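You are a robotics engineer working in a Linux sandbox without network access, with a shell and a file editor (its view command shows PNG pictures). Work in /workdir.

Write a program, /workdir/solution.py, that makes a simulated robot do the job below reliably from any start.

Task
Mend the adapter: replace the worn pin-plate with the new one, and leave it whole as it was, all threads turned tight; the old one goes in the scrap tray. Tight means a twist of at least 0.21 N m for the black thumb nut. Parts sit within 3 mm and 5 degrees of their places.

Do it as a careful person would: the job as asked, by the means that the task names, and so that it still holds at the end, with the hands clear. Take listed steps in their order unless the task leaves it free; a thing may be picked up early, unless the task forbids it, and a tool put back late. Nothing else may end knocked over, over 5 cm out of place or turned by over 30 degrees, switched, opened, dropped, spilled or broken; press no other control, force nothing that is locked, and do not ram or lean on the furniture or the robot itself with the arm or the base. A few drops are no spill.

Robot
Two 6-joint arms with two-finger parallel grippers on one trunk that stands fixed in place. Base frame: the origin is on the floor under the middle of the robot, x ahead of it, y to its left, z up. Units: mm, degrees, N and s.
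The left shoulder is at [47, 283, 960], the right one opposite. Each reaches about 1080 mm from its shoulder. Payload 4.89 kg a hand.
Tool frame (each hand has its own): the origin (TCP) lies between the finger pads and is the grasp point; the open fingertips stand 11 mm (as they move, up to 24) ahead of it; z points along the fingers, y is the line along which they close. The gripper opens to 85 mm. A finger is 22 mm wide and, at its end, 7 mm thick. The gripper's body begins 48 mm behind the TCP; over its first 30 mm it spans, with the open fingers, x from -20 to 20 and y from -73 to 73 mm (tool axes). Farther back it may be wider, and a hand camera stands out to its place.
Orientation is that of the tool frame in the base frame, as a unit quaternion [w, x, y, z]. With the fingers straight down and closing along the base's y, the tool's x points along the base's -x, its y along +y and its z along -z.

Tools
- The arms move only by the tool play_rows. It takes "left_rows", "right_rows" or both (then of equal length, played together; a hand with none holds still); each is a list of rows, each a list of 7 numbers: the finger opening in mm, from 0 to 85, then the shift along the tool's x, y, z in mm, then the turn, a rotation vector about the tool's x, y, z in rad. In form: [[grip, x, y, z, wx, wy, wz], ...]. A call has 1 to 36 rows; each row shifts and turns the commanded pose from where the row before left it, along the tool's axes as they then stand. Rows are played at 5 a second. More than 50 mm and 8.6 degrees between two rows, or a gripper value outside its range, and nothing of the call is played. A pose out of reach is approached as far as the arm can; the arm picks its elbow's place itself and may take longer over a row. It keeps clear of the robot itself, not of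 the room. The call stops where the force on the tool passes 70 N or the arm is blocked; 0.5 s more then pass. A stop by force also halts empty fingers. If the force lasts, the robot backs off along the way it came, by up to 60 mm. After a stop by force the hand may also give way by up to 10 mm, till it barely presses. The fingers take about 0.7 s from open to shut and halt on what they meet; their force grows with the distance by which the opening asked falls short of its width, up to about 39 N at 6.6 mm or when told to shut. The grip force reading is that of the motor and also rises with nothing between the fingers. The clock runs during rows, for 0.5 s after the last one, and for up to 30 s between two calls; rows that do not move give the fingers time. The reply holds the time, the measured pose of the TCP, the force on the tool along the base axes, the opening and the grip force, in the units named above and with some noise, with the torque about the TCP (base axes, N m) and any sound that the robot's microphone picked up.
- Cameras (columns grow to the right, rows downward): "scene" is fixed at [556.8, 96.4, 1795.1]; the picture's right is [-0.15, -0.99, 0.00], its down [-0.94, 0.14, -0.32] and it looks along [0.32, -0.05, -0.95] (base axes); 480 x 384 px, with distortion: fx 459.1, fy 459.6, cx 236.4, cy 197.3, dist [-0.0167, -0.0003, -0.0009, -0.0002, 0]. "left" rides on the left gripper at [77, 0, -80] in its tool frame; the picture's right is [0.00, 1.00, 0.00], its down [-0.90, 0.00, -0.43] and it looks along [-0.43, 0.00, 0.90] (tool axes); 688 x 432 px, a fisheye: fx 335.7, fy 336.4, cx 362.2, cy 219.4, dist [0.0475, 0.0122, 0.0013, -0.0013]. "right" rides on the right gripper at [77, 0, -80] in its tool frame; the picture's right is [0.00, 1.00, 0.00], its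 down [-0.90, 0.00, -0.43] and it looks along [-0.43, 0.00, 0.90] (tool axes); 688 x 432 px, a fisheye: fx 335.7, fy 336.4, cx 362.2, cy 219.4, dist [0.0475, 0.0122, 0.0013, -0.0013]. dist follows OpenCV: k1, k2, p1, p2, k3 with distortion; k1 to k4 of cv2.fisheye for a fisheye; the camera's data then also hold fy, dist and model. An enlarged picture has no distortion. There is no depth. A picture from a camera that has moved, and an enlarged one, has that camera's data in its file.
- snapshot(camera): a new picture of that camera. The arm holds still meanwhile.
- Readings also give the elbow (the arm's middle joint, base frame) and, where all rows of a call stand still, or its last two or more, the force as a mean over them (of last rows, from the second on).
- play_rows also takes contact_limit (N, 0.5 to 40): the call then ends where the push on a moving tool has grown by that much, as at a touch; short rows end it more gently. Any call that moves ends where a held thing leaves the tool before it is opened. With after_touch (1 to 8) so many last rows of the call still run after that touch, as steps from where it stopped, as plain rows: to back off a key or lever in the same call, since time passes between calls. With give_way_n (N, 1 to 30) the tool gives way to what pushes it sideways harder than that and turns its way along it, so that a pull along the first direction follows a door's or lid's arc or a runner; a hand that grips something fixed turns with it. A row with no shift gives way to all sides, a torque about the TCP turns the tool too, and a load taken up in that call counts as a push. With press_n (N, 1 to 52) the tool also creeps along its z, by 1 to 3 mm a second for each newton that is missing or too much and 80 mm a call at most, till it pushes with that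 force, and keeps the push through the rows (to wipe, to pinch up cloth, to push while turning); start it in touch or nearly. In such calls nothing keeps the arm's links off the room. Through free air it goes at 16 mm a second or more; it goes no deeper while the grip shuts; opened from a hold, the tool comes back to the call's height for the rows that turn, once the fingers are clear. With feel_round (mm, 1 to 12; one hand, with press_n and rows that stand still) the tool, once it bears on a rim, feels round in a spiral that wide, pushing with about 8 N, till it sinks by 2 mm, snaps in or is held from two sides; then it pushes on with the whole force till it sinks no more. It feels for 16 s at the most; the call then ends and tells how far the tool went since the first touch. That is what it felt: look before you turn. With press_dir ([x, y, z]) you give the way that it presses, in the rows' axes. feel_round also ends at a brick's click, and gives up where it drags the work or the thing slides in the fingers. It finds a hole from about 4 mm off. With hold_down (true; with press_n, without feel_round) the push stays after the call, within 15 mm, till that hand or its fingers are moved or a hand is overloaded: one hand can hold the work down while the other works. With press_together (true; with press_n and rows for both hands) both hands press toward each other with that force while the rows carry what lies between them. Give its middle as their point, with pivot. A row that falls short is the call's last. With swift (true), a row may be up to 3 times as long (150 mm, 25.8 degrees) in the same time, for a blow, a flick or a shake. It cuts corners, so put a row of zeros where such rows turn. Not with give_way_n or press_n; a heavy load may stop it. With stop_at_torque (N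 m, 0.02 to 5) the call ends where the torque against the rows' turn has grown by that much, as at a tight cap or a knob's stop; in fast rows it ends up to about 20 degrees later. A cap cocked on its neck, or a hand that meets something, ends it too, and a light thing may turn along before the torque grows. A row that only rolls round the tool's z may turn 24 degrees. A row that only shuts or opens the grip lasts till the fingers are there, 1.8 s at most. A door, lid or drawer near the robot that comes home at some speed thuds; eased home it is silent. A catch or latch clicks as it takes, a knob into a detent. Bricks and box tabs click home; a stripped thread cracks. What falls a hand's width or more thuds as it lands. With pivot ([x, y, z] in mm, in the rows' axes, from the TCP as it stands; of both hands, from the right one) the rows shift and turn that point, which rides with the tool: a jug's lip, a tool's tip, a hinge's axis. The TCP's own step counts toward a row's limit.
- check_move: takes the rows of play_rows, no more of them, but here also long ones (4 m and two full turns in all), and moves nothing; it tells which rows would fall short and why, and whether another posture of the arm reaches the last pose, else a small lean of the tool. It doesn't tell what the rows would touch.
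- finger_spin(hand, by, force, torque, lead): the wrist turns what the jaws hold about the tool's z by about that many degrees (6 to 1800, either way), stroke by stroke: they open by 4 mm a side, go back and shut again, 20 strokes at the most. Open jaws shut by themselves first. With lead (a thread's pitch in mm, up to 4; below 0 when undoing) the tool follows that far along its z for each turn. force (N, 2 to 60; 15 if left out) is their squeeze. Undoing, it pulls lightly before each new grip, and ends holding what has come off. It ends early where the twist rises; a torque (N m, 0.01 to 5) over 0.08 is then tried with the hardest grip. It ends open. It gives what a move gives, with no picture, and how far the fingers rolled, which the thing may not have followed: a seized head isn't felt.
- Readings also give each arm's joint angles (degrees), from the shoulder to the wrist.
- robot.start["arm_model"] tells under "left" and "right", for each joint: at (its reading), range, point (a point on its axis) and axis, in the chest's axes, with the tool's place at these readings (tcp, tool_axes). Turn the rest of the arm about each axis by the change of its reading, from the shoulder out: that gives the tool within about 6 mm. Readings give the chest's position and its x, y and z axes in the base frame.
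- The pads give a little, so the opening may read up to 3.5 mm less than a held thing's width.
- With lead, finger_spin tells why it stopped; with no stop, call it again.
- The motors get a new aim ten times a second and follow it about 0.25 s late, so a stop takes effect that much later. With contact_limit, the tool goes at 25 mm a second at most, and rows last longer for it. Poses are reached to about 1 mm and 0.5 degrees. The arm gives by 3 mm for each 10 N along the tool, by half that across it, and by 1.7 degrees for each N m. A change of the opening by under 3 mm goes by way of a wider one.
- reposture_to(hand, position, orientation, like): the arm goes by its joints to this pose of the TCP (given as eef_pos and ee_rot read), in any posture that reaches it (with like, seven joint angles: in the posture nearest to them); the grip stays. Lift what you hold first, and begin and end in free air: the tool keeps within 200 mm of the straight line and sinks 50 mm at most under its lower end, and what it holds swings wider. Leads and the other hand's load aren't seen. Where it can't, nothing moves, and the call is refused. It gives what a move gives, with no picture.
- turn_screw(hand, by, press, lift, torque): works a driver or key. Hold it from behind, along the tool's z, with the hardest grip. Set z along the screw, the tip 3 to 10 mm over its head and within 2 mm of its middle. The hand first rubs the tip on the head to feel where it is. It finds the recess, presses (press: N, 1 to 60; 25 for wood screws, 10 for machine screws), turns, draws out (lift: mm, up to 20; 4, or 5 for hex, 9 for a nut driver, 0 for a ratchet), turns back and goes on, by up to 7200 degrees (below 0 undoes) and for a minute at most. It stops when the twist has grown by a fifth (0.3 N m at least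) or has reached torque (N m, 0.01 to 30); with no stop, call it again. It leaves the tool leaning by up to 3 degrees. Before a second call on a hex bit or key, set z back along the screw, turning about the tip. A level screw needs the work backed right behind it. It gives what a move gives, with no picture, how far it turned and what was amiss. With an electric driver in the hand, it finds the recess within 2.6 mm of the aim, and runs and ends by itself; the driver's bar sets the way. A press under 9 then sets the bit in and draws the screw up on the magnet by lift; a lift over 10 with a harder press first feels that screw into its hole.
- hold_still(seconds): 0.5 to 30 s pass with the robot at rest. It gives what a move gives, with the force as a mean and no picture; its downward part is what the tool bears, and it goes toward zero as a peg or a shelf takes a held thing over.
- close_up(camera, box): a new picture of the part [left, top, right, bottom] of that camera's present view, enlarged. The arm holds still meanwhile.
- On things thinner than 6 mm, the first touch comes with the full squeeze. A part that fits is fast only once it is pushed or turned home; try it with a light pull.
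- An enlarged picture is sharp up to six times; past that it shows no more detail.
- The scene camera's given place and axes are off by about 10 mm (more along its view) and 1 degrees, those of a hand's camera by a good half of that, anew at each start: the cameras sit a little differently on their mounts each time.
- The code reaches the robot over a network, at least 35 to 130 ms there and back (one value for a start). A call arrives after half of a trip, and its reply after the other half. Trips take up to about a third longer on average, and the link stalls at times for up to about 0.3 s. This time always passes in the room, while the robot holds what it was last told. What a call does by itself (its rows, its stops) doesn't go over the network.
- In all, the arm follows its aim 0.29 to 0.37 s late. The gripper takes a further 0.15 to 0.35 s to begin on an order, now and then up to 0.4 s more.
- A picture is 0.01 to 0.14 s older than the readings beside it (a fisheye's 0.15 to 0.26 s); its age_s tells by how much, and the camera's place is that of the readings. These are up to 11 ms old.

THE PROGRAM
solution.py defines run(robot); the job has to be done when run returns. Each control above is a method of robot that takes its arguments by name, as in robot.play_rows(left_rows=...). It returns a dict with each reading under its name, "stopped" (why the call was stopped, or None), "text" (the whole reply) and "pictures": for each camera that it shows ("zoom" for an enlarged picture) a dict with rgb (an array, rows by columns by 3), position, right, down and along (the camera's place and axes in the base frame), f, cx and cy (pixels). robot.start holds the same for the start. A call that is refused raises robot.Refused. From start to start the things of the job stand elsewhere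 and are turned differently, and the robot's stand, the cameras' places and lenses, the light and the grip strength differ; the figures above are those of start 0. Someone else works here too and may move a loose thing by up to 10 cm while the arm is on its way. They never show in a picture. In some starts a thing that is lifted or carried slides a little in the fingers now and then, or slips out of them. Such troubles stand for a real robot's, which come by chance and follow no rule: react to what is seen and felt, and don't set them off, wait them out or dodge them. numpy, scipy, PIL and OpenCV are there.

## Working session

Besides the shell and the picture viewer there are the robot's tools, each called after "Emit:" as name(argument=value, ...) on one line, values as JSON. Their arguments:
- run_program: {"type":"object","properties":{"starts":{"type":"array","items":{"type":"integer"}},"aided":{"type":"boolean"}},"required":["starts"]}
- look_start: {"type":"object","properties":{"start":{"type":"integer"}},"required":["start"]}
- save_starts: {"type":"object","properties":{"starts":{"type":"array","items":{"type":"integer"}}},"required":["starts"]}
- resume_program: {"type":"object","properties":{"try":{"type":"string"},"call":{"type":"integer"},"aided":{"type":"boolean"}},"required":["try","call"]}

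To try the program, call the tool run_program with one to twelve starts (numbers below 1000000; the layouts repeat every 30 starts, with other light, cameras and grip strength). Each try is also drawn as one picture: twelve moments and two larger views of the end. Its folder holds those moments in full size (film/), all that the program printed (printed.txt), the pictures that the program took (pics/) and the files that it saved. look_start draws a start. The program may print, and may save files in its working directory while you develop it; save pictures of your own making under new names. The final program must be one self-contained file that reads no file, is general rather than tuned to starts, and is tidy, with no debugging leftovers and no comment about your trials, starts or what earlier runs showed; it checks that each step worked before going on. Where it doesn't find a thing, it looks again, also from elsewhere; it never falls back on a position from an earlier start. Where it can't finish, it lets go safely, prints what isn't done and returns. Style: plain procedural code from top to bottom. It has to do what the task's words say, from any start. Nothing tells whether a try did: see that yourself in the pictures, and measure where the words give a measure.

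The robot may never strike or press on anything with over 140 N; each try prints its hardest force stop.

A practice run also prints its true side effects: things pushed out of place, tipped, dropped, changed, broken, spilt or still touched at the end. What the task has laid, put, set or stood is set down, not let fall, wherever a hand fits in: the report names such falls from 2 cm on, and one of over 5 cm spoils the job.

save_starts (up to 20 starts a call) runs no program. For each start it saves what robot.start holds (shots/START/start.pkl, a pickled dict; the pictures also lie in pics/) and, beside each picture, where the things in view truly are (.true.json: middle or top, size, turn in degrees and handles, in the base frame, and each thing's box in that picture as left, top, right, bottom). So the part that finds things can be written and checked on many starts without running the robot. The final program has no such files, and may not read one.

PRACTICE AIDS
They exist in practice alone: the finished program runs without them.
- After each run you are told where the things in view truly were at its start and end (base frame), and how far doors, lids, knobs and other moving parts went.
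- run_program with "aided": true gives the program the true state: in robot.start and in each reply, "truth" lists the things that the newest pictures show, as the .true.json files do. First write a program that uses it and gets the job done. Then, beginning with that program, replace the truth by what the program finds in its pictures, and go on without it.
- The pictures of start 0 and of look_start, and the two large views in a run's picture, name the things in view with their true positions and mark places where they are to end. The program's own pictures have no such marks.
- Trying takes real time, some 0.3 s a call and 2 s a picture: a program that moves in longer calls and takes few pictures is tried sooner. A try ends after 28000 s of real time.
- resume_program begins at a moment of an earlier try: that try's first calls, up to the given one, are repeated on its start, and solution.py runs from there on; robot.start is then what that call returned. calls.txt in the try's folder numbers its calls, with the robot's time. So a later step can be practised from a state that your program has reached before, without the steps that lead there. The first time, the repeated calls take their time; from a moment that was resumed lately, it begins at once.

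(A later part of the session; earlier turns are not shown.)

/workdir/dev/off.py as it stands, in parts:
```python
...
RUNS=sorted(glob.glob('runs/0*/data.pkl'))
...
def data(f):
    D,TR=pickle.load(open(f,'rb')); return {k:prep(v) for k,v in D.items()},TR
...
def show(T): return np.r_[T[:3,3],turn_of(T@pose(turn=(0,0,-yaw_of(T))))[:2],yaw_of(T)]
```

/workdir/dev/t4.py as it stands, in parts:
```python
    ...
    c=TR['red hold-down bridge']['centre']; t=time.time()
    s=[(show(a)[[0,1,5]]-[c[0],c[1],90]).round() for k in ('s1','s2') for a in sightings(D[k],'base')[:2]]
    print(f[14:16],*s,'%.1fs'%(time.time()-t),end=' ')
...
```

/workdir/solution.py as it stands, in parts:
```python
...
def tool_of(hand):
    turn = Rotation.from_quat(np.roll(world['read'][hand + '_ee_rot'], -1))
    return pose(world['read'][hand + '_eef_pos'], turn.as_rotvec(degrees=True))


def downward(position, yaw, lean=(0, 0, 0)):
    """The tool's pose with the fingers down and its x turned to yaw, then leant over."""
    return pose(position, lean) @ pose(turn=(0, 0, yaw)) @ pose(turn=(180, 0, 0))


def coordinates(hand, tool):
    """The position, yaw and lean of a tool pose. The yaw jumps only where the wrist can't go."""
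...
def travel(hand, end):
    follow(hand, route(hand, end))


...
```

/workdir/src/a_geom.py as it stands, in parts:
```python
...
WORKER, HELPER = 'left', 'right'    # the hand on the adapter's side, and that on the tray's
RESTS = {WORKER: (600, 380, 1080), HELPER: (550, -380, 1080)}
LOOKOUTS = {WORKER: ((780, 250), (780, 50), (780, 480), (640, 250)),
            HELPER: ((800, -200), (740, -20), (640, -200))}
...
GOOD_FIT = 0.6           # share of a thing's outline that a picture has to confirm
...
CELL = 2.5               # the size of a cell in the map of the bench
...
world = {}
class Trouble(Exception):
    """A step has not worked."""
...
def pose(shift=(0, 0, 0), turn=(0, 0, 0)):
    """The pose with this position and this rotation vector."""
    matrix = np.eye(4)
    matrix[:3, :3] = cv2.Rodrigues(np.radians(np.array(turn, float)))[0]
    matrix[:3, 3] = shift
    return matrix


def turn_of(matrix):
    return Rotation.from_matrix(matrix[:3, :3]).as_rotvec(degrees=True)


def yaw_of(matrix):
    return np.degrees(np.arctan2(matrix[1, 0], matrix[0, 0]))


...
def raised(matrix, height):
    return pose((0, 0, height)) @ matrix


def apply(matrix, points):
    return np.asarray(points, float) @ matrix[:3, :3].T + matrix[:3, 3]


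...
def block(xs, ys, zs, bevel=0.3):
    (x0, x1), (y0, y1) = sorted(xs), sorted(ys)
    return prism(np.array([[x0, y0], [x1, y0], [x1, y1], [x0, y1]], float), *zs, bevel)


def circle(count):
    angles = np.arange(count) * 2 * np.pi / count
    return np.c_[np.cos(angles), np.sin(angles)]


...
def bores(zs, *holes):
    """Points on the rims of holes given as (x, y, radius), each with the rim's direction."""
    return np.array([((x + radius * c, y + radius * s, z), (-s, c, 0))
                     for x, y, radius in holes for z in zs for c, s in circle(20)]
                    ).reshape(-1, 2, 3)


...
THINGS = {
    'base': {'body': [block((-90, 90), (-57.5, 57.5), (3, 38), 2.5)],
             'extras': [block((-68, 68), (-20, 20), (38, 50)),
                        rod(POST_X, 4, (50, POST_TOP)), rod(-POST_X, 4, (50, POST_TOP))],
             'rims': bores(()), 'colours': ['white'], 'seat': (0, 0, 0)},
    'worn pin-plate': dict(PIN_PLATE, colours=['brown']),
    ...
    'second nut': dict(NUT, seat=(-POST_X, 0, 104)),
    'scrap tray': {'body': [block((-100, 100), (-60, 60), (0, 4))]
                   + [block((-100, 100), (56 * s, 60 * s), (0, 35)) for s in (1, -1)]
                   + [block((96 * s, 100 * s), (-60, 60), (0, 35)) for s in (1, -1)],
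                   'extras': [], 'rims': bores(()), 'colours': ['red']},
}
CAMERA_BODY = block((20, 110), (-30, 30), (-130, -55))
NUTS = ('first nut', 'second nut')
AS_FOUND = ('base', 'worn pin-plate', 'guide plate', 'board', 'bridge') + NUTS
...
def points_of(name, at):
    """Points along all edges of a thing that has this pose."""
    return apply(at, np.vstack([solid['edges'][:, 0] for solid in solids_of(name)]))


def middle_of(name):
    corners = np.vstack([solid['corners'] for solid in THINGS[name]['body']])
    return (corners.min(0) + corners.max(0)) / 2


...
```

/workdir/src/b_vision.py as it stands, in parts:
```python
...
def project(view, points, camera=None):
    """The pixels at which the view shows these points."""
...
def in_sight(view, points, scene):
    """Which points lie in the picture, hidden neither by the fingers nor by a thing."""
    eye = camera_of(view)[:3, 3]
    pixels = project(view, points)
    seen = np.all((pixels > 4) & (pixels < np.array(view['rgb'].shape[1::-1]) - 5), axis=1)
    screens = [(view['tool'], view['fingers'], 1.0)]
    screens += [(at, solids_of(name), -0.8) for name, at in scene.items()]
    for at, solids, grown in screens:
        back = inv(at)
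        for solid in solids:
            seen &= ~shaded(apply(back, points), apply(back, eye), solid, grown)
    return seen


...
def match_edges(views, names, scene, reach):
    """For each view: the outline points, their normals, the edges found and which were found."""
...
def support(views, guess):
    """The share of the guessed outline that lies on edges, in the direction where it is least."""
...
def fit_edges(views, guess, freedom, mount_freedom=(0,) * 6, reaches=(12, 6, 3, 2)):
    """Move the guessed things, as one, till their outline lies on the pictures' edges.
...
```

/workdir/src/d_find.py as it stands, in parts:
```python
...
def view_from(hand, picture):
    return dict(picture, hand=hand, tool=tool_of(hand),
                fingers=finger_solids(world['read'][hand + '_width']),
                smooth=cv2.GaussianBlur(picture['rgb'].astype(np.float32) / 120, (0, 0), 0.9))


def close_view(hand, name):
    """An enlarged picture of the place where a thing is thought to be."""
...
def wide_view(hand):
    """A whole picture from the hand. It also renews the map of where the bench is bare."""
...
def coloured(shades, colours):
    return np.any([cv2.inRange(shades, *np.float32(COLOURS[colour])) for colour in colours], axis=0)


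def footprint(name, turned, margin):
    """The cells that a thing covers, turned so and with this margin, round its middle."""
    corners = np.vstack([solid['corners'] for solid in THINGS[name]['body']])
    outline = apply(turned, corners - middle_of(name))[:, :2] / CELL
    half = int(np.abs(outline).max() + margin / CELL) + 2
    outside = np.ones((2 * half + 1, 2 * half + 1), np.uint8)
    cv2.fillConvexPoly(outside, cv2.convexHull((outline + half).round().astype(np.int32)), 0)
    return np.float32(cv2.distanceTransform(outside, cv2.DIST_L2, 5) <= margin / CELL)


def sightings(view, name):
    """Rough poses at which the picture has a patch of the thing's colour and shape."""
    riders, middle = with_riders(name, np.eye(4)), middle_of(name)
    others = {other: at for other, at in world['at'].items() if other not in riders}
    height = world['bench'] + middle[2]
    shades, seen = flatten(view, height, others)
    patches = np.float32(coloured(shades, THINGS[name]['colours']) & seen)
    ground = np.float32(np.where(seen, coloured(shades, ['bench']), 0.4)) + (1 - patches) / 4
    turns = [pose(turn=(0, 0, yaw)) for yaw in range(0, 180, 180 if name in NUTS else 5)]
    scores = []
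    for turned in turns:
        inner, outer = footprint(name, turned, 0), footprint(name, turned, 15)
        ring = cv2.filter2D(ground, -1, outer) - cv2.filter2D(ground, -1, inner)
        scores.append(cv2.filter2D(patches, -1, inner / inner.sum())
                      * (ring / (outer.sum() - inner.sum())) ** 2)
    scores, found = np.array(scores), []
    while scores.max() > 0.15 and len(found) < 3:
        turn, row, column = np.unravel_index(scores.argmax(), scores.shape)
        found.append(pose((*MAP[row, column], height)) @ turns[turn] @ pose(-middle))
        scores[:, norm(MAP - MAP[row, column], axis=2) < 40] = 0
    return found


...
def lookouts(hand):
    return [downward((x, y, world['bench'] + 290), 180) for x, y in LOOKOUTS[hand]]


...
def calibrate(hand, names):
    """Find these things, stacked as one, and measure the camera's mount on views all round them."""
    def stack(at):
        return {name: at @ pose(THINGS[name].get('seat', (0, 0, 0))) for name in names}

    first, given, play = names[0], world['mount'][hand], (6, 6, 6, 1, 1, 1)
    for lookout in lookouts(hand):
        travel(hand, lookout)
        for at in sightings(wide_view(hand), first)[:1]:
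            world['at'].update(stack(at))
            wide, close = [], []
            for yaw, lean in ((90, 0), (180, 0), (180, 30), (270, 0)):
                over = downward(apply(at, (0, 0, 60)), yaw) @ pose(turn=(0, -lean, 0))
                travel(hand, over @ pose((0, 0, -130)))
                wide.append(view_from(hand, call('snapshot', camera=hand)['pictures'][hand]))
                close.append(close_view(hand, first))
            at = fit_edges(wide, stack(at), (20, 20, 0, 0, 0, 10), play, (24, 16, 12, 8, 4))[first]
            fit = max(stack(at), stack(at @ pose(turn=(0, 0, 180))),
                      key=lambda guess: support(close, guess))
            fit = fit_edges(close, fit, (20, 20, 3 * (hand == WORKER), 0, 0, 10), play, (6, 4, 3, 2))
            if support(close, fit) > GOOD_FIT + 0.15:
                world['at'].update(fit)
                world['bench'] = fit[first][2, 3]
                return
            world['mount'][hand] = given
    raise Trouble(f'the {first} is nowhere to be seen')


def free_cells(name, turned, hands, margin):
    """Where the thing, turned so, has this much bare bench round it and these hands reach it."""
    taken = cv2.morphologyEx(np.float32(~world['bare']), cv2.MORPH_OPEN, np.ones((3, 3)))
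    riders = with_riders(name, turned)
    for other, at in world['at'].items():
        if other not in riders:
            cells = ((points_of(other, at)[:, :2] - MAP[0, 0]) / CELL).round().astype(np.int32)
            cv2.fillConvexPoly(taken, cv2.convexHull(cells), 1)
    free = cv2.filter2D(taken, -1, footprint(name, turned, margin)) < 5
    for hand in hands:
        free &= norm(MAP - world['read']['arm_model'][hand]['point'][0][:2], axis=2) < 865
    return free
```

View /workdir/dev/m1.png

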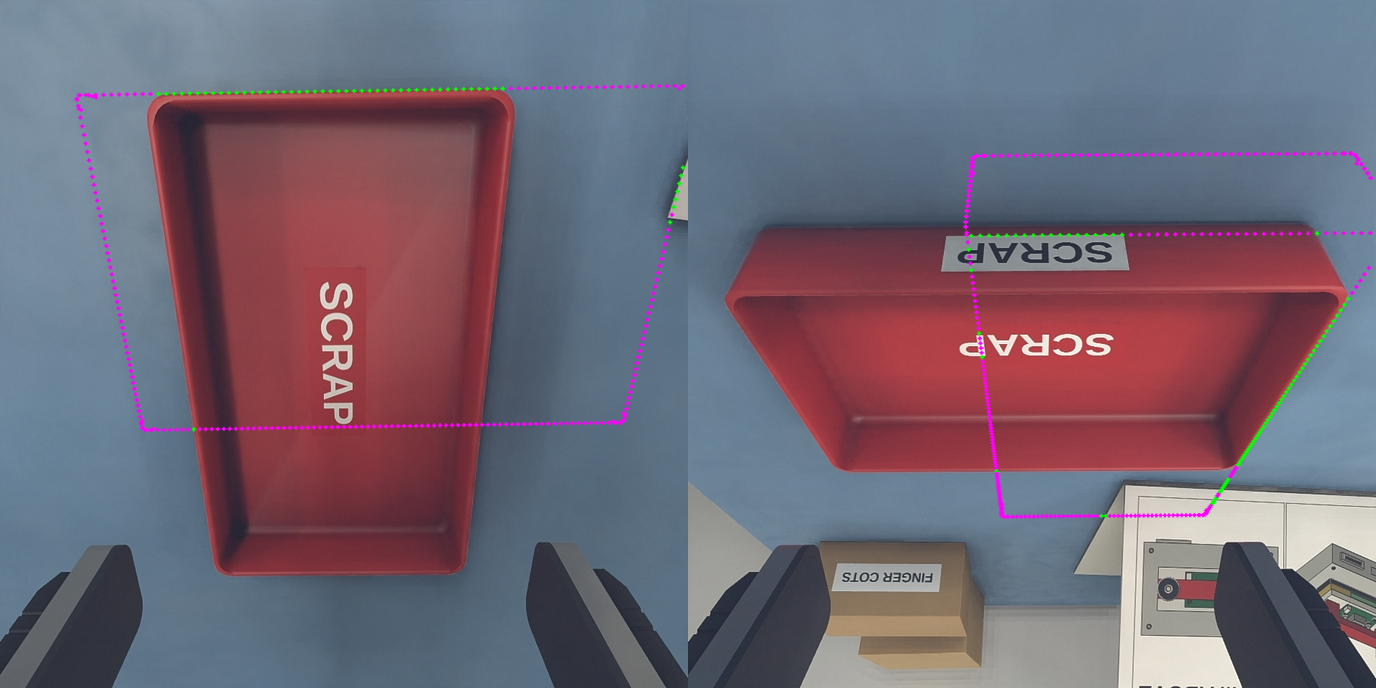

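```bash
cd /workdir; python - <<'E'
s=open('src/d_find.py').read()
s=s.replace('''    ground = np.float32(np.where(seen, coloured(shades, ['bench']), 0.4)) + (1 - patches) / 4
''','''    ground = np.float32(np.where(seen, coloured(shades, ['bench']), 0.5)) - patches
''')
s=s.replace('''        inner, outer = footprint(name, turned, 0), footprint(name, turned, 15)
        ring = cv2.filter2D(ground, -1, outer) - cv2.filter2D(ground, -1, inner)
        scores.append(cv2.filter2D(patches, -1, inner / inner.sum())
                      * (ring / (outer.sum() - inner.sum())) ** 2)
''','''        gaps = gaps_round(name, turned)
        inner, ring = np.float32(gaps == 0), np.float32((gaps > 4) & (gaps < 15 + middle[2]))
        scores.append(cv2.filter2D(patches, -1, inner / inner.sum()) ** 2
                      * (1 + cv2.filter2D(ground, -1, ring / ring.sum())))
''').replace("scores.max() > 0.15","scores.max() > 0.2")
a=s.index("def footprint"); b=s.index("def sightings")
s=s[:a]+'''def gaps_round(name, turned):
    """For the cells round a thing's middle, how far each lies from the thing, turned so."""
    outline = (points_of(name, turned @ pose(-middle_of(name)))[:, :2] / CELL).round()
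    half = int(np.abs(outline).max() + 55 / CELL)
    outside = np.ones((2 * half + 1, 2 * half + 1), np.uint8)
    cv2.fillConvexPoly(outside, cv2.convexHull(outline.astype(np.int32) + half), 0)
    return cv2.distanceTransform(outside, cv2.DIST_L2, 5) * CELL


'''+s[b:]
s=s.replace("footprint(name, turned, margin)","np.float32(gaps_round(name, turned) < margin)")
open('src/d_find.py','w').write(s)
s=open('src/a_geom.py').read()
s=s.replace("'rims': bores(()), 'colours': ['white'], 'seat'","'rims': bores(()), 'colours': ['white', 'red', 'green'], 'seat'")
s=s.replace("""    'scrap tray': {'body': [block((-100, 100), (-60, 60), (0, 4))]
                   + [block((-100, 100), (56 * s, 60 * s), (0, 35)) for s in (1, -1)]
                   + [block((96 * s, 100 * s), (-60, 60), (0, 35)) for s in (1, -1)],""","""    'scrap tray': {'body': [block((-96, 96), (57 * s, 60 * s), (0, 35), 1) for s in (1, -1)]
                   + [block((97 * s, 100 * s), (-56, 56), (0, 35), 1) for s in (1, -1)],""")
open('src/a_geom.py','w').write(s)
E
python dev/t4.py | sed 's/True.*True//'
```

```text
16 [  12. -288.    5.] [2. 0. 0.] [  12. -322.    5.] [10.  2. -5.] 1.5s  [-0.15 -0.41  0.08] 0.54
18 [262. 132. -90.] [   8. -285.    5.] [   5. -328.    5.] [-5.  5.  0.] 1.3s  [ 0.05 -0.2   0.32] 0.61
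2/ [  10. -290.    5.] [-2. -2.  0.] [-5. -2.  5.] [  10. -300.    5.] 1.3s  [-0.02  0.11  0.3 ] 0.69
3/ [ 8. -8.  0.] [  20. -302.    5.] [ 8. -2.  0.] [  22. -332.    5.] 1.5s  [0.07 0.06 0.14] 0.60
4/ [  18. -300.    5.] [ 2. -8.  0.] [ 5. -5.  0.] [  18. -308.    5.] 1.3s  [ 0.01 -0.04 -0.12] 0.65
9/ [-10.   5.   0.] [   5. -315.    0.] [  -2. -308.    5.] [-12.  10.   0.] 1.3s  [0.13 0.12 0.07] 0.65
10 [ 8. -5.  0.] [  22. -300.    5.] [  22. -312.    5.] [8. 0. 0.] 1.4s  [-0.14  0.13 -0.05] 0.67
14 [-2.  0.  0.] [   8. -325.    0.] [   8. -312.   -5.] [-2.  2.  0.] 1.3s  [ 0.01 -0.14  0.02] 0.61
17 [ -5. -10.   5.] [   2. -302.    5.] [   5. -308.    5.] [-5.  2. -5.] 1.2s  [-0.08 -0.06  0.67] 0.65
25 [  15. -290.    5.] [ 0. -2.  0.] [-2. -5.  0.] [  12. -300.    5.] 1.1s  [ 3.55 -3.29  0.75] 0.56
```

View /workdir/dev/m1.png

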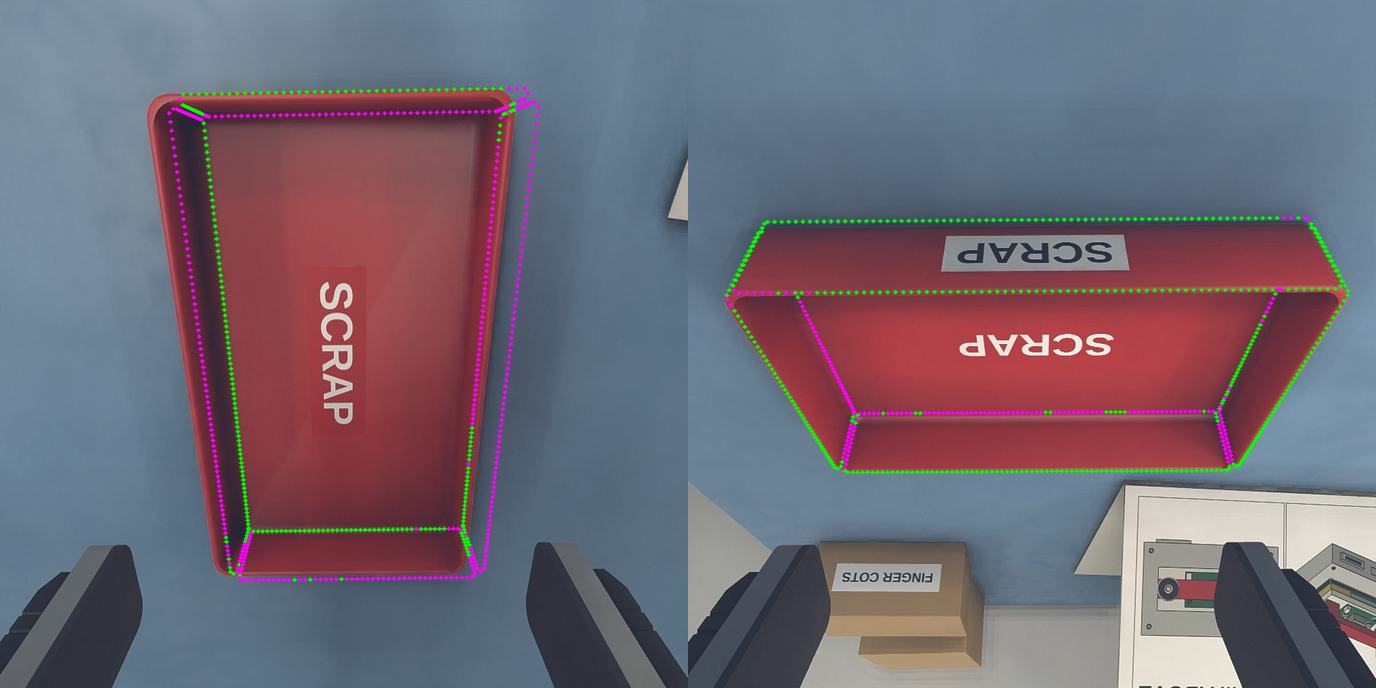

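```bash
cd /workdir; python - <<'E'
s=open('src/a_geom.py').read()
a=s.index("    'scrap tray': {"); b=s.index("}\nCAMERA_BODY")
s=s[:a]+"""    'scrap tray': {'body': [block((-100, 100), (-60, 60), (0, 35), 1.5)], 'extras': [],
                   'rims': bores(()), 'colours': ['red']},
"""+s[b:]
s=s.replace("((780, 250), (780, 50), (780, 480), (640, 250))","((750, 280), (750, 50), (780, 480), (640, 250))")
open('src/a_geom.py','w').write(s)
s=open('src/b_vision.py').read()
s=s.replace("for name, at in scene.items()]","for name, at in scene.items() if name != 'scrap tray']").replace("neither by the fingers nor by a thing","neither by the fingers nor by a solid thing")
open('src/b_vision.py','w').write(s)
s=open('src/d_find.py').read()
s=s.replace("len(found) < 3","len(found) < 4").replace("axis=2) < 40] = 0","axis=2) < 30 + 2 * middle[2]] = 0")
a=s.index("    first, given, play"); b=s.index("def free_cells")
s=s[:a]+'''    first, given, play = names[0], world['mount'][hand], (6, 6, 6, 1, 1, 1)
    for lookout in lookouts(hand):
        travel(hand, lookout)
        view = wide_view(hand)
        quality, fit = best_fit(view, map(stack, sightings(view, first)), (15, 15, 6, 0, 0, 8))
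        if quality < GOOD_FIT:
            continue
        at = raised(fit[first], world['bench'] - fit[first][2, 3])
        world['at'].update(stack(at))
        wide, close = [], []
        for yaw, lean in ((90, 0), (180, 0), (180, 30), (270, 0)):
            over = downward(apply(at, (0, 0, 60)), yaw) @ pose(turn=(0, -lean, 0))
            travel(hand, over @ pose((0, 0, -130)))
            wide.append(view_from(hand, call('snapshot', camera=hand)['pictures'][hand]))
            close.append(close_view(hand, first))
        at = fit_edges(wide, stack(at), (20, 20, 0, 0, 0, 10), play, (24, 16, 12, 8, 4))[first]
        fit = max(stack(at), stack(at @ pose(turn=(0, 0, 180))), key=lambda way: support(close, way))
        fit = fit_edges(close, fit, (20, 20, 3 * (hand == WORKER), 0, 0, 10), play, (6, 4, 3, 2))
        if support(close, fit) > GOOD_FIT + 0.15:
            world['at'].update(fit)
            world['bench'] = fit[first][2, 3]
            return
        world['mount'][hand] = given
    raise Trouble(f'the {first} is nowhere to be seen')


'''+s[b:]
open('src/d_find.py','w').write(s)
s=open('dev/t4.py').read()
s=s.replace("s=[(show(a)[[0,1,5]]-[c[0],c[1],90]).round() for k in ('s1','s2') for a in sightings(D[k],'base')[:2]]","s=[('%.2f'%q,(show(g['base'])[[0,1,5]]-[c[0],c[1],90]).round().tolist()) for k in ('s1','s2') for q,g in [best_fit(D[k],[{n:a@pose(THINGS[n]['seat']) for n in AS_FOUND} for a in sightings(D[k],'base')],(15,15,6,0,0,8))]]")
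open('dev/t4.py','w').write(s)
E
python dev/t4.py | sed 's/True.*True//'
cat > dev/hook.py <<'E'


# ======== development hook
import pickle as _pk, time as _tm, base64 as _b64, zlib as _zl, sys as _sys
np.set_printoptions(suppress=True, precision=2, linewidth=200)
_G = dict(n=0, pic=0, step=0, t0=_tm.time(), truth={}, log=[], depth=0)
def _log(*a):
    with open('log.txt', 'a') as f: print('%4d %6.1f' % (_G['n'], world.get('read', {}).get('time', 0)), *a, file=f)
def _show(T): return np.r_[T[:3, 3], turn_of(T @ pose(turn=(0, 0, -yaw_of(T))))[:2], yaw_of(T)].round(2)
_print = print
def print(*a, **k):
    _print(*a, **k)
    if 'file' not in k: _log('PRINT', *a)
_call = call
def call(control, **k):
    r = _call(control, **k); _G['n'] += 1
    for t in r.get('truth', []):
        if 'centre' in t: _G['truth'].setdefault(t['name'], [])
    if 'truth' in r: _G['last'] = r['truth']
    if control in ('play_rows', 'hold_still'):
        h = 'right' if 'right_rows' in k else 'left'
        extra = [l for l in r['text'].split('\n') if not l.startswith(('left', 'right', 'chest', 'time'))]
        _log('  ', _sys._getframe(2).f_code.co_name, _sys._getframe(3).f_code.co_name, h[0], len(k.get(h + '_rows', [])), r[h + '_eef_pos'], coordinates(h, tool_of(h))[3:6].round(1), 'q', r[h + '_joint angles'][6], 'F', r[h + '_ft_force'], 'Mz', r[h + '_moment'][2], 'w', r[h + '_width'], *[e[:150] for e in extra])
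    if control == 'check_move' and 'fall short' in r['text']: _log('   check:', r['text'][:100])
    return r
def _overlay(view, guess, tag):
    im = cv2.convertScaleAbs(view['rgb'][..., ::-1].copy(), alpha=1.2)
    if guess:
        for v, P, n, e, f in match_edges([view], list(guess), {**world['at'], **guess}, 2):
            for (x, y), ok in zip(project(v, P), f): cv2.circle(im, (int(x * 16), int(y * 16)), 20, (0, 255, 0) if ok else (255, 0, 255), -1, cv2.LINE_AA, 4)
    cv2.putText(im, tag, (5, 25), 0, 0.7, (0, 255, 255), 2)
    return im
_TN = {'base': 'adapter base', 'worn pin-plate': 'worn pin-plate', 'new pin-plate': 'pin-plate', 'guide plate': 'white guide plate', 'board': 'green reference board', 'bridge': 'red hold-down bridge', 'first nut': 'black thumb nut', 'second nut': 'black thumb nut', 'scrap tray': 'scrap tray'}
_best = best_fit
def best_fit(view, guesses, freedom, *a, **k):
    guesses = list(guesses); q, fit_ = _best(view, guesses, freedom, *a, **k); _G['pic'] += 1
    who = _sys._getframe(1).f_code.co_name; name = next(iter(fit_), '-'); tag = '%03d %s %s %.2f' % (_G['pic'], who, name, q)
    tr = [(t['centre'], t['yaw'], t['tilt']) for t in _G.get('last', []) if t['name'] == _TN.get(name) and 'centre' in t]
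    _log('FIT', tag, len(guesses), _show(fit_[name]) if fit_ else '', 'd', _show(inv(guesses[0][name]) @ fit_[name]) if fit_ else '', *tr)
    cv2.imwrite('f%03d.jpg' % _G['pic'], _overlay(view, fit_, tag))
    v = {k: x for k, x in view.items() if k not in ('smooth', 'fingers', 'rgb')}; v['png'] = cv2.imencode('.png', view['rgb'])[1]; v['width'] = world['read'][view['hand'] + '_width']
    _pk.dump(dict(view=v, guesses=guesses, freedom=freedom, world=_state(False), truth=_G.get('last')), open('f%03d.pkl' % _G['pic'], 'wb'))
    return q, fit_
def _state(full=True):
    s = {k: v for k, v in world.items() if k not in ('robot', 'read', 'lens') and (full or k != 'bare')}
    if full:
        s['lens'] = {h: dict(p, rgb=np.zeros_like(p['rgb'])) for h, p in world['lens'].items()}
        s['read'] = {k: v for k, v in world['read'].items() if k != 'pictures'}
    return s
def _step(f):
    def g(*a, **k):
        if _G['depth']: return f(*a, **k)
        _G['step'] += 1
        if _G['step'] < _FROM: return
        if _G['step'] > _UNTIL: raise SystemExit
        _log('STEP', _G['step'], f.__name__, *[x for x in a if isinstance(x, str)], 'wall %.0f' % (_tm.time() - _G['t0']))
        _pk.dump(_state(), open('state%02d.pkl' % _G['step'], 'wb'))
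        _G['depth'] += 1
        try: return f(*a, **k)
        finally: _G['depth'] -= 1
    return g
for _n in ('survey', 'bring', 'rest', 'calibrate', 'inspect'):
    if _n in globals(): globals()[_n] = _step(globals()[_n])
_begin = begin
def begin(robot):
    if not _STATE: return _begin(robot)
    world.update(_pk.loads(_zl.decompress(_b64.b64decode(_STATE))), robot=robot); world['read'].update(robot.start); _G['n'] = _CALLS
_run = run
def run(robot):
    try: _run(robot)
    except SystemExit: pass
    _log('END wall %.0f' % (_tm.time() - _G['t0']))
E
cat > dev/build.py <<'E'
"""build.py [final] | [until N] | [rundir step [until]]"""
import sys,glob,base64,zlib,re
src=''.join(open(f).read().rstrip()+'\n\n\n' for f in sorted(glob.glob('src/*.py'))).rstrip()+'\n'
a=sys.argv[1:]
if a[:1]!=['final']:
    st,fr,un,calls='',0,99,0
    if a[:1]==['until']: un=int(a[1])
    elif a:
        fr=int(a[1]); un=int(a[2]) if len(a)>2 else 99
        st=base64.b64encode(zlib.compress(open(f'{a[0]}/state{fr:02d}.pkl','rb').read())).decode()
        calls=[int(l.split()[0]) for l in open(a[0]+'/log.txt') if f'STEP {fr} ' in l][0]; print('resume at call',calls)
    src+=f'\n_STATE={st!r}\n_FROM={fr}\n_UNTIL={un}\n_CALLS={calls}\n'+open('dev/hook.py').read()
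open('solution.py','w').write(src); compile(src,'solution.py','exec')
print(len(src.split('\n')),'lines')
E
python dev/build.py
```

```text
16 ('0.96', [5.0, 1.0, -1.0]) ('0.96', [6.0, 1.0, -1.0]) 3.1s  [-0.18 -0.13 -0.1 ] 0.93
18 ('0.97', [-3.0, 2.0, -0.0]) ('0.97', [-2.0, 3.0, -0.0]) 3.1s  [-0.01 -0.17  0.6 ] 0.93
2/ ('0.96', [-4.0, -4.0, 0.0]) ('0.96', [-6.0, -3.0, 0.0]) 3.2s  [-0.04 -0.23  0.09] 0.93
3/ ('0.96', [8.0, -7.0, 0.0]) ('0.94', [9.0, -4.0, 0.0]) 3.6s  [ 0.05 -0.9   1.06] 0.92
4/ ('0.96', [5.0, -5.0, -0.0]) ('0.97', [5.0, -5.0, -0.0]) 3.4s  [ 0.81 -1.01 -0.24] 0.94
9/ ('0.94', [-8.0, 8.0, 1.0]) ('0.92', [-10.0, 9.0, 0.0]) 3.3s  [ 0.78 -1.02  0.28] 0.92
10 ('0.96', [9.0, -4.0, 0.0]) ('0.95', [8.0, -3.0, 0.0]) 3.2s  [ 0.69 -0.98 -0.07] 0.94
14 ('0.93', [-2.0, 1.0, -0.0]) ('0.96', [-1.0, 1.0, -0.0]) 3.0s  [-0.02 -0.15 -0.01] 0.92
17 ('0.96', [-10.0, -2.0, -0.0]) ('0.91', [-8.0, -1.0, -0.0]) 3.2s  [-0.16 -0.22  0.8 ] 0.91
25 ('0.96', [1.0, -5.0, 0.0]) ('0.95', [-1.0, -3.0, 0.0]) 3.4s  [ 9.12 -5.91  0.51] 0.52
1100 lines
```

```bash
cd /workdir; python - <<'E'
s=open('src/d_find.py').read()
s=s.replace("wide, close = [], []","wide, close = [view], []")
s=s.replace('''            close.append(close_view(hand, first))
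        at = fit_edges(wide, stack(at), (20, 20, 0, 0, 0, 10), play, (24, 16, 12, 8, 4))[first]
''','''            at = fit_edges(wide, stack(at), (20, 20, 0, 0, 0, 5), play, (40, 24, 16, 8, 4))[first]
            world['at'].update(stack(at))
            close.append(close_view(hand, first))
''')
open('src/d_find.py','w').write(s)
E
cat > dev/t5.py <<'E'
exec(open('dev/off.py').read())
def nominal(p):
    C=np.eye(4); C[:3]=np.c_[p['right'],p['down'],p['along'],p['position']]; M=inv(p['tool'])@C; return pose(M[:3,3],turn_of(M))
rng=np.random.default_rng(1); play=(6,6,6,1,1,1)
for f in RUNS:
  D,TR=data(f); print(f[14:16],end=' ')
  for extra in (0,1):
   for hand,names,first,ks,tn in (('left',AS_FOUND,'s1',['c1','c0','c2','c3'],'red hold-down bridge'),('right',('scrap tray',),'r0',['r1','r0','r2','r3'],'scrap tray')):
    world['mount']={hand:nominal(D['start'+hand])@pose(rng.normal(0,4,3)*extra,rng.normal(0,.4,3)*extra)}; world['at']={}
    world['gain']={hand:np.float32(BENCH_COLOUR)/np.median(D[first]['smooth'][:288],axis=(0,1))}
    stack=lambda at:{name: at @ pose(THINGS[name].get('seat', (0, 0, 0))) for name in names}
    q,g=best_fit(D[first],map(stack,sightings(D[first],names[0])),(15,15,6,0,0,8)); at=raised(g[names[0]],740-g[names[0]][2,3]); W=[D[first]]
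    for k in ks:
        W.append(D[k]); at=fit_edges(W,stack(at),(20,20,0,0,0,5),play,(40,24,16,8,4))[names[0]]
    V=[D[k+'z'] for k in ks]; g=fit_edges(V,stack(at),(20,20,3*(hand=='left'),0,0,10),play,(6,4,3,2))
    print('%.2f %.2f'%(q,support(V,g)),(show(g[names[0]])[:3]-[*TR[tn]['centre'][:2],740]).round(1),end=' ')
  print()
E
python dev/t5.py; python dev/build.py
```

```text
16 0.96 0.95 [-0.1 -0.  -0.1] 0.71 0.93 [-0.2 -0.1  0. ] 0.96 0.95 [-0.1 -0.  -0.1] 0.67 0.93 [-0.2 -0.1  0. ] 
18 0.97 0.97 [0.1 0.1 0.1] 0.59 0.91 [ 0.  -0.8  0. ] 0.96 0.97 [0.1 0.1 0.1] 0.56 0.90 [ 0.  -0.7  0. ] 
2/ 0.96 0.98 [0.  0.1 0.1] 0.95 0.92 [-0.   0.1  0. ] 0.96 0.98 [0.  0.1 0.1] 0.94 0.92 [-0.  -0.1  0. ] 
3/ 0.96 0.95 [ 0.1  0.1 -0.3] 0.59 0.90 [0.1 0.1 0. ] 0.96 0.95 [ 0.1  0.1 -0.3] 0.93 0.90 [0.1 0.1 0. ] 
4/ 0.96 0.97 [-0.   0.3  0.4] 0.93 0.94 [ 0.8 -1.   0. ] 0.96 0.97 [-0.   0.3  0.4] 0.95 0.94 [ 0.8 -1.   0. ] 
9/ 0.94 0.96 [ 0.2 -0.   0.3] 0.89 0.91 [ 0.8 -1.   0. ] 0.96 0.96 [ 0.2 -0.   0.3] 0.88 0.91 [ 0.8 -1.   0. ] 
10 0.96 0.96 [0.1 0.2 0.5] 0.59 0.92 [-0.2 -0.6  0. ] 0.96 0.96 [0.1 0.2 0.5] 0.58 0.93 [-0.2 -0.7  0. ] 
14 0.93 0.95 [-0.1  0.   0.8] 0.77 0.90 [ 0.4 -0.1  0. ] 0.92 0.94 [-0.1  0.   0.8] 0.61 0.90 [ 0.4 -0.1  0. ] 
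17 0.96 0.96 [-0.   0.1 -0.2] 0.74 0.91 [-0.2 -0.2  0. ] 0.97 0.96 [-0.   0.1 -0.2] 0.76 0.92 [-0.2 -0.2  0. ] 
25 0.96 0.96 [-0.  -0.  -0.1] 0.57 0.90 [-0.2 -0.   0. ] 0.95 0.96 [-0.  -0.  -0.1] 0.59 0.90 [-0.2 -0.   0. ] 
1101 lines
```

```bash
cd /workdir; sed -i 's/        if quality < GOOD_FIT:\n            continue//' src/d_find.py; python - <<'E'
s=open('src/d_find.py').read()
s=s.replace("        if quality < GOOD_FIT:\n            continue","        if quality < GOOD_FIT - 0.15:\n            continue")
open('src/d_find.py','w').write(s)
E
python dev/build.py; python -m pyflakes solution.py 2>&1 | head
```

```text
1101 lines
python3.13: No module named pyflakes
```

Emit:
run_program(starts=[16,18,4,3], aided=true)

```text
start 16: the program crashed; ended at 389 s after 424 calls; force stops 0; side effects: none; picture: runs/011_start16/film.png
truly, at the start (base frame, mm): pin-plate middle [780.0, 167.0, 751.0], turned 88.0 degrees; white guide plate middle [885.0, 105.0, 811.0], turned -90.0 degrees; green reference board middle [885.0, 105.0, 819.0], turned -90.0 degrees; red hold-down bridge middle [885.0, 105.0, 828.0], turned -90.0 degrees; black thumb nut middle [885.0, 161.0, 852.0], turned -90.0 degrees; black thumb nut middle [885.0, 49.0, 852.0], turned -90.0 degrees; worn pin-plate middle [885.0, 105.0, 801.0], turned -90.0 degrees; scrap tray top [895.0, -205.0, 744.0], turned -90.0 degrees; white weighing cup middle [410.0, 710.0, 930.0], turned 0.0 degrees
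truly, at the end (base frame, mm): pin-plate middle [780.0, 167.0, 751.0], turned 88.0 degrees; white guide plate middle [885.0, 105.0, 811.0], turned -90.0 degrees; green reference board middle [885.0, 105.0, 819.0], turned -90.0 degrees; red hold-down bridge middle [885.0, 105.0, 828.0], turned -90.0 degrees; black thumb nut middle [745.0, 298.0, 748.0], turned 40.0 degrees; black thumb nut middle [828.0, 299.0, 748.0], turned 54.0 degrees; worn pin-plate middle [885.0, 105.0, 801.0], turned -90.0 degrees; scrap tray top [895.0, -205.0, 744.0], turned -90.0 degrees; adapter base middle [883.0, 105.0, 798.0], turned -90.0 degrees
Trying again: the first nut cannot be made out in the fingers.
Trying again: the first nut cannot be made out in the fingers.
Trying again: the bridge has slipped out of the fingers.
Trying again: the bridge is out of reach.
Trying again: the bridge is out of reach.
Trying again: the bridge is out of reach.
Trying again: the bridge is out of reach.
Trying again: the bridge is out of reach.
Traceback (most recent call last):
  File "solution.py", line 1098, in run
    try: _run(robot)
         ~~~~^^^^^^^
  File "solution.py", line 1015, in run
    bring(WORKER, name, park)
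    ~~~~~^^^^^^^^^^^^^^^^^^^^
  File "solution.py", line 1087, in g
    try: return f(*a, **k)
                ~^^^^^^^^^
  File "solution.py", line 1008, in bring
    raise Trouble(f'the {name} could not be put in place')
<run_path>.Trouble: the bridge could not be put in place

start 18: the program crashed; ended at 558 s after 517 calls; force stops 0; side effects: none; picture: runs/011_start18/film.png
truly, at the start (base frame, mm): pin-plate middle [971.0, 299.0, 751.0], turned 131.0 degrees; white guide plate middle [885.0, 105.0, 811.0], turned -90.0 degrees; green reference board middle [885.0, 105.0, 819.0], turned -90.0 degrees; red hold-down bridge middle [885.0, 105.0, 828.0], turned -90.0 degrees; black thumb nut middle [885.0, 161.0, 852.0], turned -90.0 degrees; black thumb nut middle [885.0, 49.0, 852.0], turned -90.0 degrees; worn pin-plate middle [885.0, 105.0, 801.0], turned -90.0 degrees; scrap tray top [895.0, -205.0, 744.0], turned -90.0 degrees
truly, at the end (base frame, mm): pin-plate middle [884.0, 105.0, 801.0], turned -90.0 degrees; white guide plate middle [885.0, 105.0, 811.0], turned -90.0 degrees; green reference board middle [885.0, 105.0, 819.0], turned -90.0 degrees; red hold-down bridge middle [860.0, 316.0, 752.0], turned -90.0 degrees; black thumb nut middle [756.0, 253.0, 748.0], turned 40.0 degrees; black thumb nut middle [738.0, 332.0, 748.0], turned 53.0 degrees; worn pin-plate middle [735.0, -70.0, 751.0], turned -90.0 degrees; scrap tray top [895.0, -205.0, 744.0], turned -90.0 degrees; adapter base middle [883.0, 105.0, 798.0], turned -90.0 degrees
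Trying again: the bridge has slipped out of the fingers.
Trying again: the bridge is out of reach.
Trying again: the bridge is out of reach.
Trying again: the bridge is out of reach.
Trying again: the bridge is out of reach.
Trying again: the bridge is out of reach.
Traceback (most recent call last):
  File "solution.py", line 1098, in run
    try: _run(robot)
         ~~~~^^^^^^^
  File "solution.py", line 1018, in run
    bring(WORKER, name, fit)
    ~~~~~^^^^^^^^^^^^^^^^^^^
  File "solution.py", line 1087, in g
    try: return f(*a, **k)
                ~^^^^^^^^^
  File "solution.py", line 1008, in bring
    raise Trouble(f'the {name} could not be put in place')
<run_path>.Trouble: the bridge could not be put in place

start 4: the program crashed; ended at 1204 s after 740 calls; force stops 0; side effects: ad nut0 is still touched; picture: runs/011_start4/film.png
truly, at the start (base frame, mm): pin-plate middle [718.0, 218.0, 751.0], turned -173.0 degrees; white guide plate middle [835.0, 105.0, 811.0], turned -90.0 degrees; green reference board middle [835.0, 105.0, 819.0], turned -90.0 degrees; red hold-down bridge middle [835.0, 105.0, 828.0], turned -90.0 degrees; black thumb nut middle [835.0, 161.0, 852.0], turned -90.0 degrees; black thumb nut middle [835.0, 49.0, 852.0], turned -90.0 degrees; worn pin-plate middle [835.0, 105.0, 801.0], turned -90.0 degrees; scrap tray top [845.0, -205.0, 744.0], turned -90.0 degrees
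truly, at the end (base frame, mm): pin-plate middle [835.0, 104.0, 801.0], turned -90.0 degrees; white guide plate middle [835.0, 105.0, 811.0], turned -90.0 degrees; green reference board middle [835.0, 105.0, 819.0], turned -90.0 degrees; red hold-down bridge middle [835.0, 105.0, 828.0], turned -90.0 degrees; black thumb nut middle [838.0, 160.0, 864.0], turned -157.0 degrees; black thumb nut middle [835.0, 49.0, 852.0], turned 163.0 degrees; worn pin-plate middle [685.0, -46.0, 751.0], turned -90.0 degrees; scrap tray top [845.0, -205.0, 744.0], turned -90.0 degrees; adapter base middle [833.0, 105.0, 798.0], turned -90.0 degrees; adapter leaflet middle [1098.0, 2.0, 873.0], turned -72.0 degrees; scrap tray middle [845.0, -205.0, 757.0], turned -90.0 degrees; carton of heat sleeves middle [1125.0, 425.0, 762.0], turned -88.0 degrees
Trying again: the new pin-plate does not go down to its seat.
The second nut takes 0.28 N m.
Trying again: the first nut does not go onto the posts.
Trying again: the first nut has not caught its thread.
Trying again: the first nut has not caught its thread.
Trying again: the first nut does not go onto the posts.
Trying again: the first nut does not go onto the posts.
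Trying again: the first nut does not go onto the posts.
Traceback (most recent call last):
  File "solution.py", line 1098, in run
    try: _run(robot)
         ~~~~^^^^^^^
  File "solution.py", line 1018, in run
    bring(WORKER, name, fit)
    ~~~~~^^^^^^^^^^^^^^^^^^^
  File "solution.py", line 1087, in g
    try: return f(*a, **k)
                ~^^^^^^^^^
  File "solution.py", line 1008, in bring
    raise Trouble(f'the {name} could not be put in place')
<run_path>.Trouble: the first nut could not be put in place

start 3: the program crashed; ended at 1532 s after 967 calls; force stops 0; side effects: ad worn is still touched; picture: runs/011_start3/film.png
truly, at the start (base frame, mm): pin-plate middle [805.0, 507.0, 751.0], turned -65.0 degrees; white guide plate middle [835.0, 155.0, 811.0], turned -90.0 degrees; green reference board middle [835.0, 155.0, 819.0], turned -90.0 degrees; red hold-down bridge middle [835.0, 155.0, 828.0], turned -90.0 degrees; black thumb nut middle [835.0, 211.0, 852.0], turned -90.0 degrees; black thumb nut middle [835.0, 99.0, 852.0], turned -90.0 degrees; worn pin-plate middle [835.0, 155.0, 801.0], turned -90.0 degrees; scrap tray top [845.0, -155.0, 744.0], turned -90.0 degrees
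truly, at the end (base frame, mm): pin-plate middle [835.0, 154.0, 801.0], turned -90.0 degrees; white guide plate middle [835.0, 155.0, 811.0], turned -90.0 degrees; green reference board middle [835.0, 155.0, 819.0], turned -90.0 degrees; red hold-down bridge middle [836.0, 154.0, 828.0], turned -90.0 degrees; black thumb nut middle [835.0, 211.0, 852.0], turned 98.0 degrees; black thumb nut middle [835.0, 99.0, 852.0], turned -146.0 degrees; worn pin-plate middle [845.0, -157.0, 758.0], turned -90.0 degrees; scrap tray top [845.0, -155.0, 744.0], turned -90.0 degrees; scrap tray middle [845.0, -155.0, 757.0], turned -90.0 degrees; carton of finger cots middle [1125.0, -275.0, 770.0], turned -92.0 degrees; adapter leaflet middle [1038.0, 88.0, 873.0], turned -88.0 degrees; adapter base middle [833.0, 155.0, 798.0], turned -90.0 degrees; carton of desiccant middle [1225.0, -265.0, 775.0], turned -85.0 degrees
Trying again: the guide plate does not go down to its seat.
Trying again: the guide plate does not go down to its seat.
Trying again: the guide plate does not go down to its seat.
Trying again: the guide plate does not go down to its seat.
Trying again: the guide plate does not go down to its seat.
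The second nut takes 0.14 N m.
The second nut takes 0.33 N m.
The first nut takes 0.06 N m.
The first nut takes 0.17 N m.
The first nut takes 0.04 N m.
The first nut takes 0.20 N m.
The first nut takes 0.35 N m.
Trying again: the worn pin-plate has not come to rest at the right height.
Trying again: the worn pin-plate has not come to rest at the right height.
Trying again: the worn pin-plate has not come to rest at the right height.
Trying again: the worn pin-plate has not come to rest at the right height.
Trying again: the worn pin-plate has not come to rest at the right height.
Trying again: the worn pin-plate has not come to rest at the right height.
Traceback (most recent call last):
  File "solution.py", line 1098, in run
    try: _run(robot)
         ~~~~^^^^^^^
  File "solution.py", line 1021, in run
    bring(HELPER, 'worn pin-plate', scrap)
    ~~~~~^^^^^^^^^^^^^^^^^^^^^^^^^^^^^^^^^
  File "solution.py", line 1087, in g
    try: return f(*a, **k)
                ~^^^^^^^^^
  File "solution.py", line 1008, in bring
    raise Trouble(f'the {name} could not be put in place')
<run_path>.Trouble: the worn pin-plate could not be put in place
```

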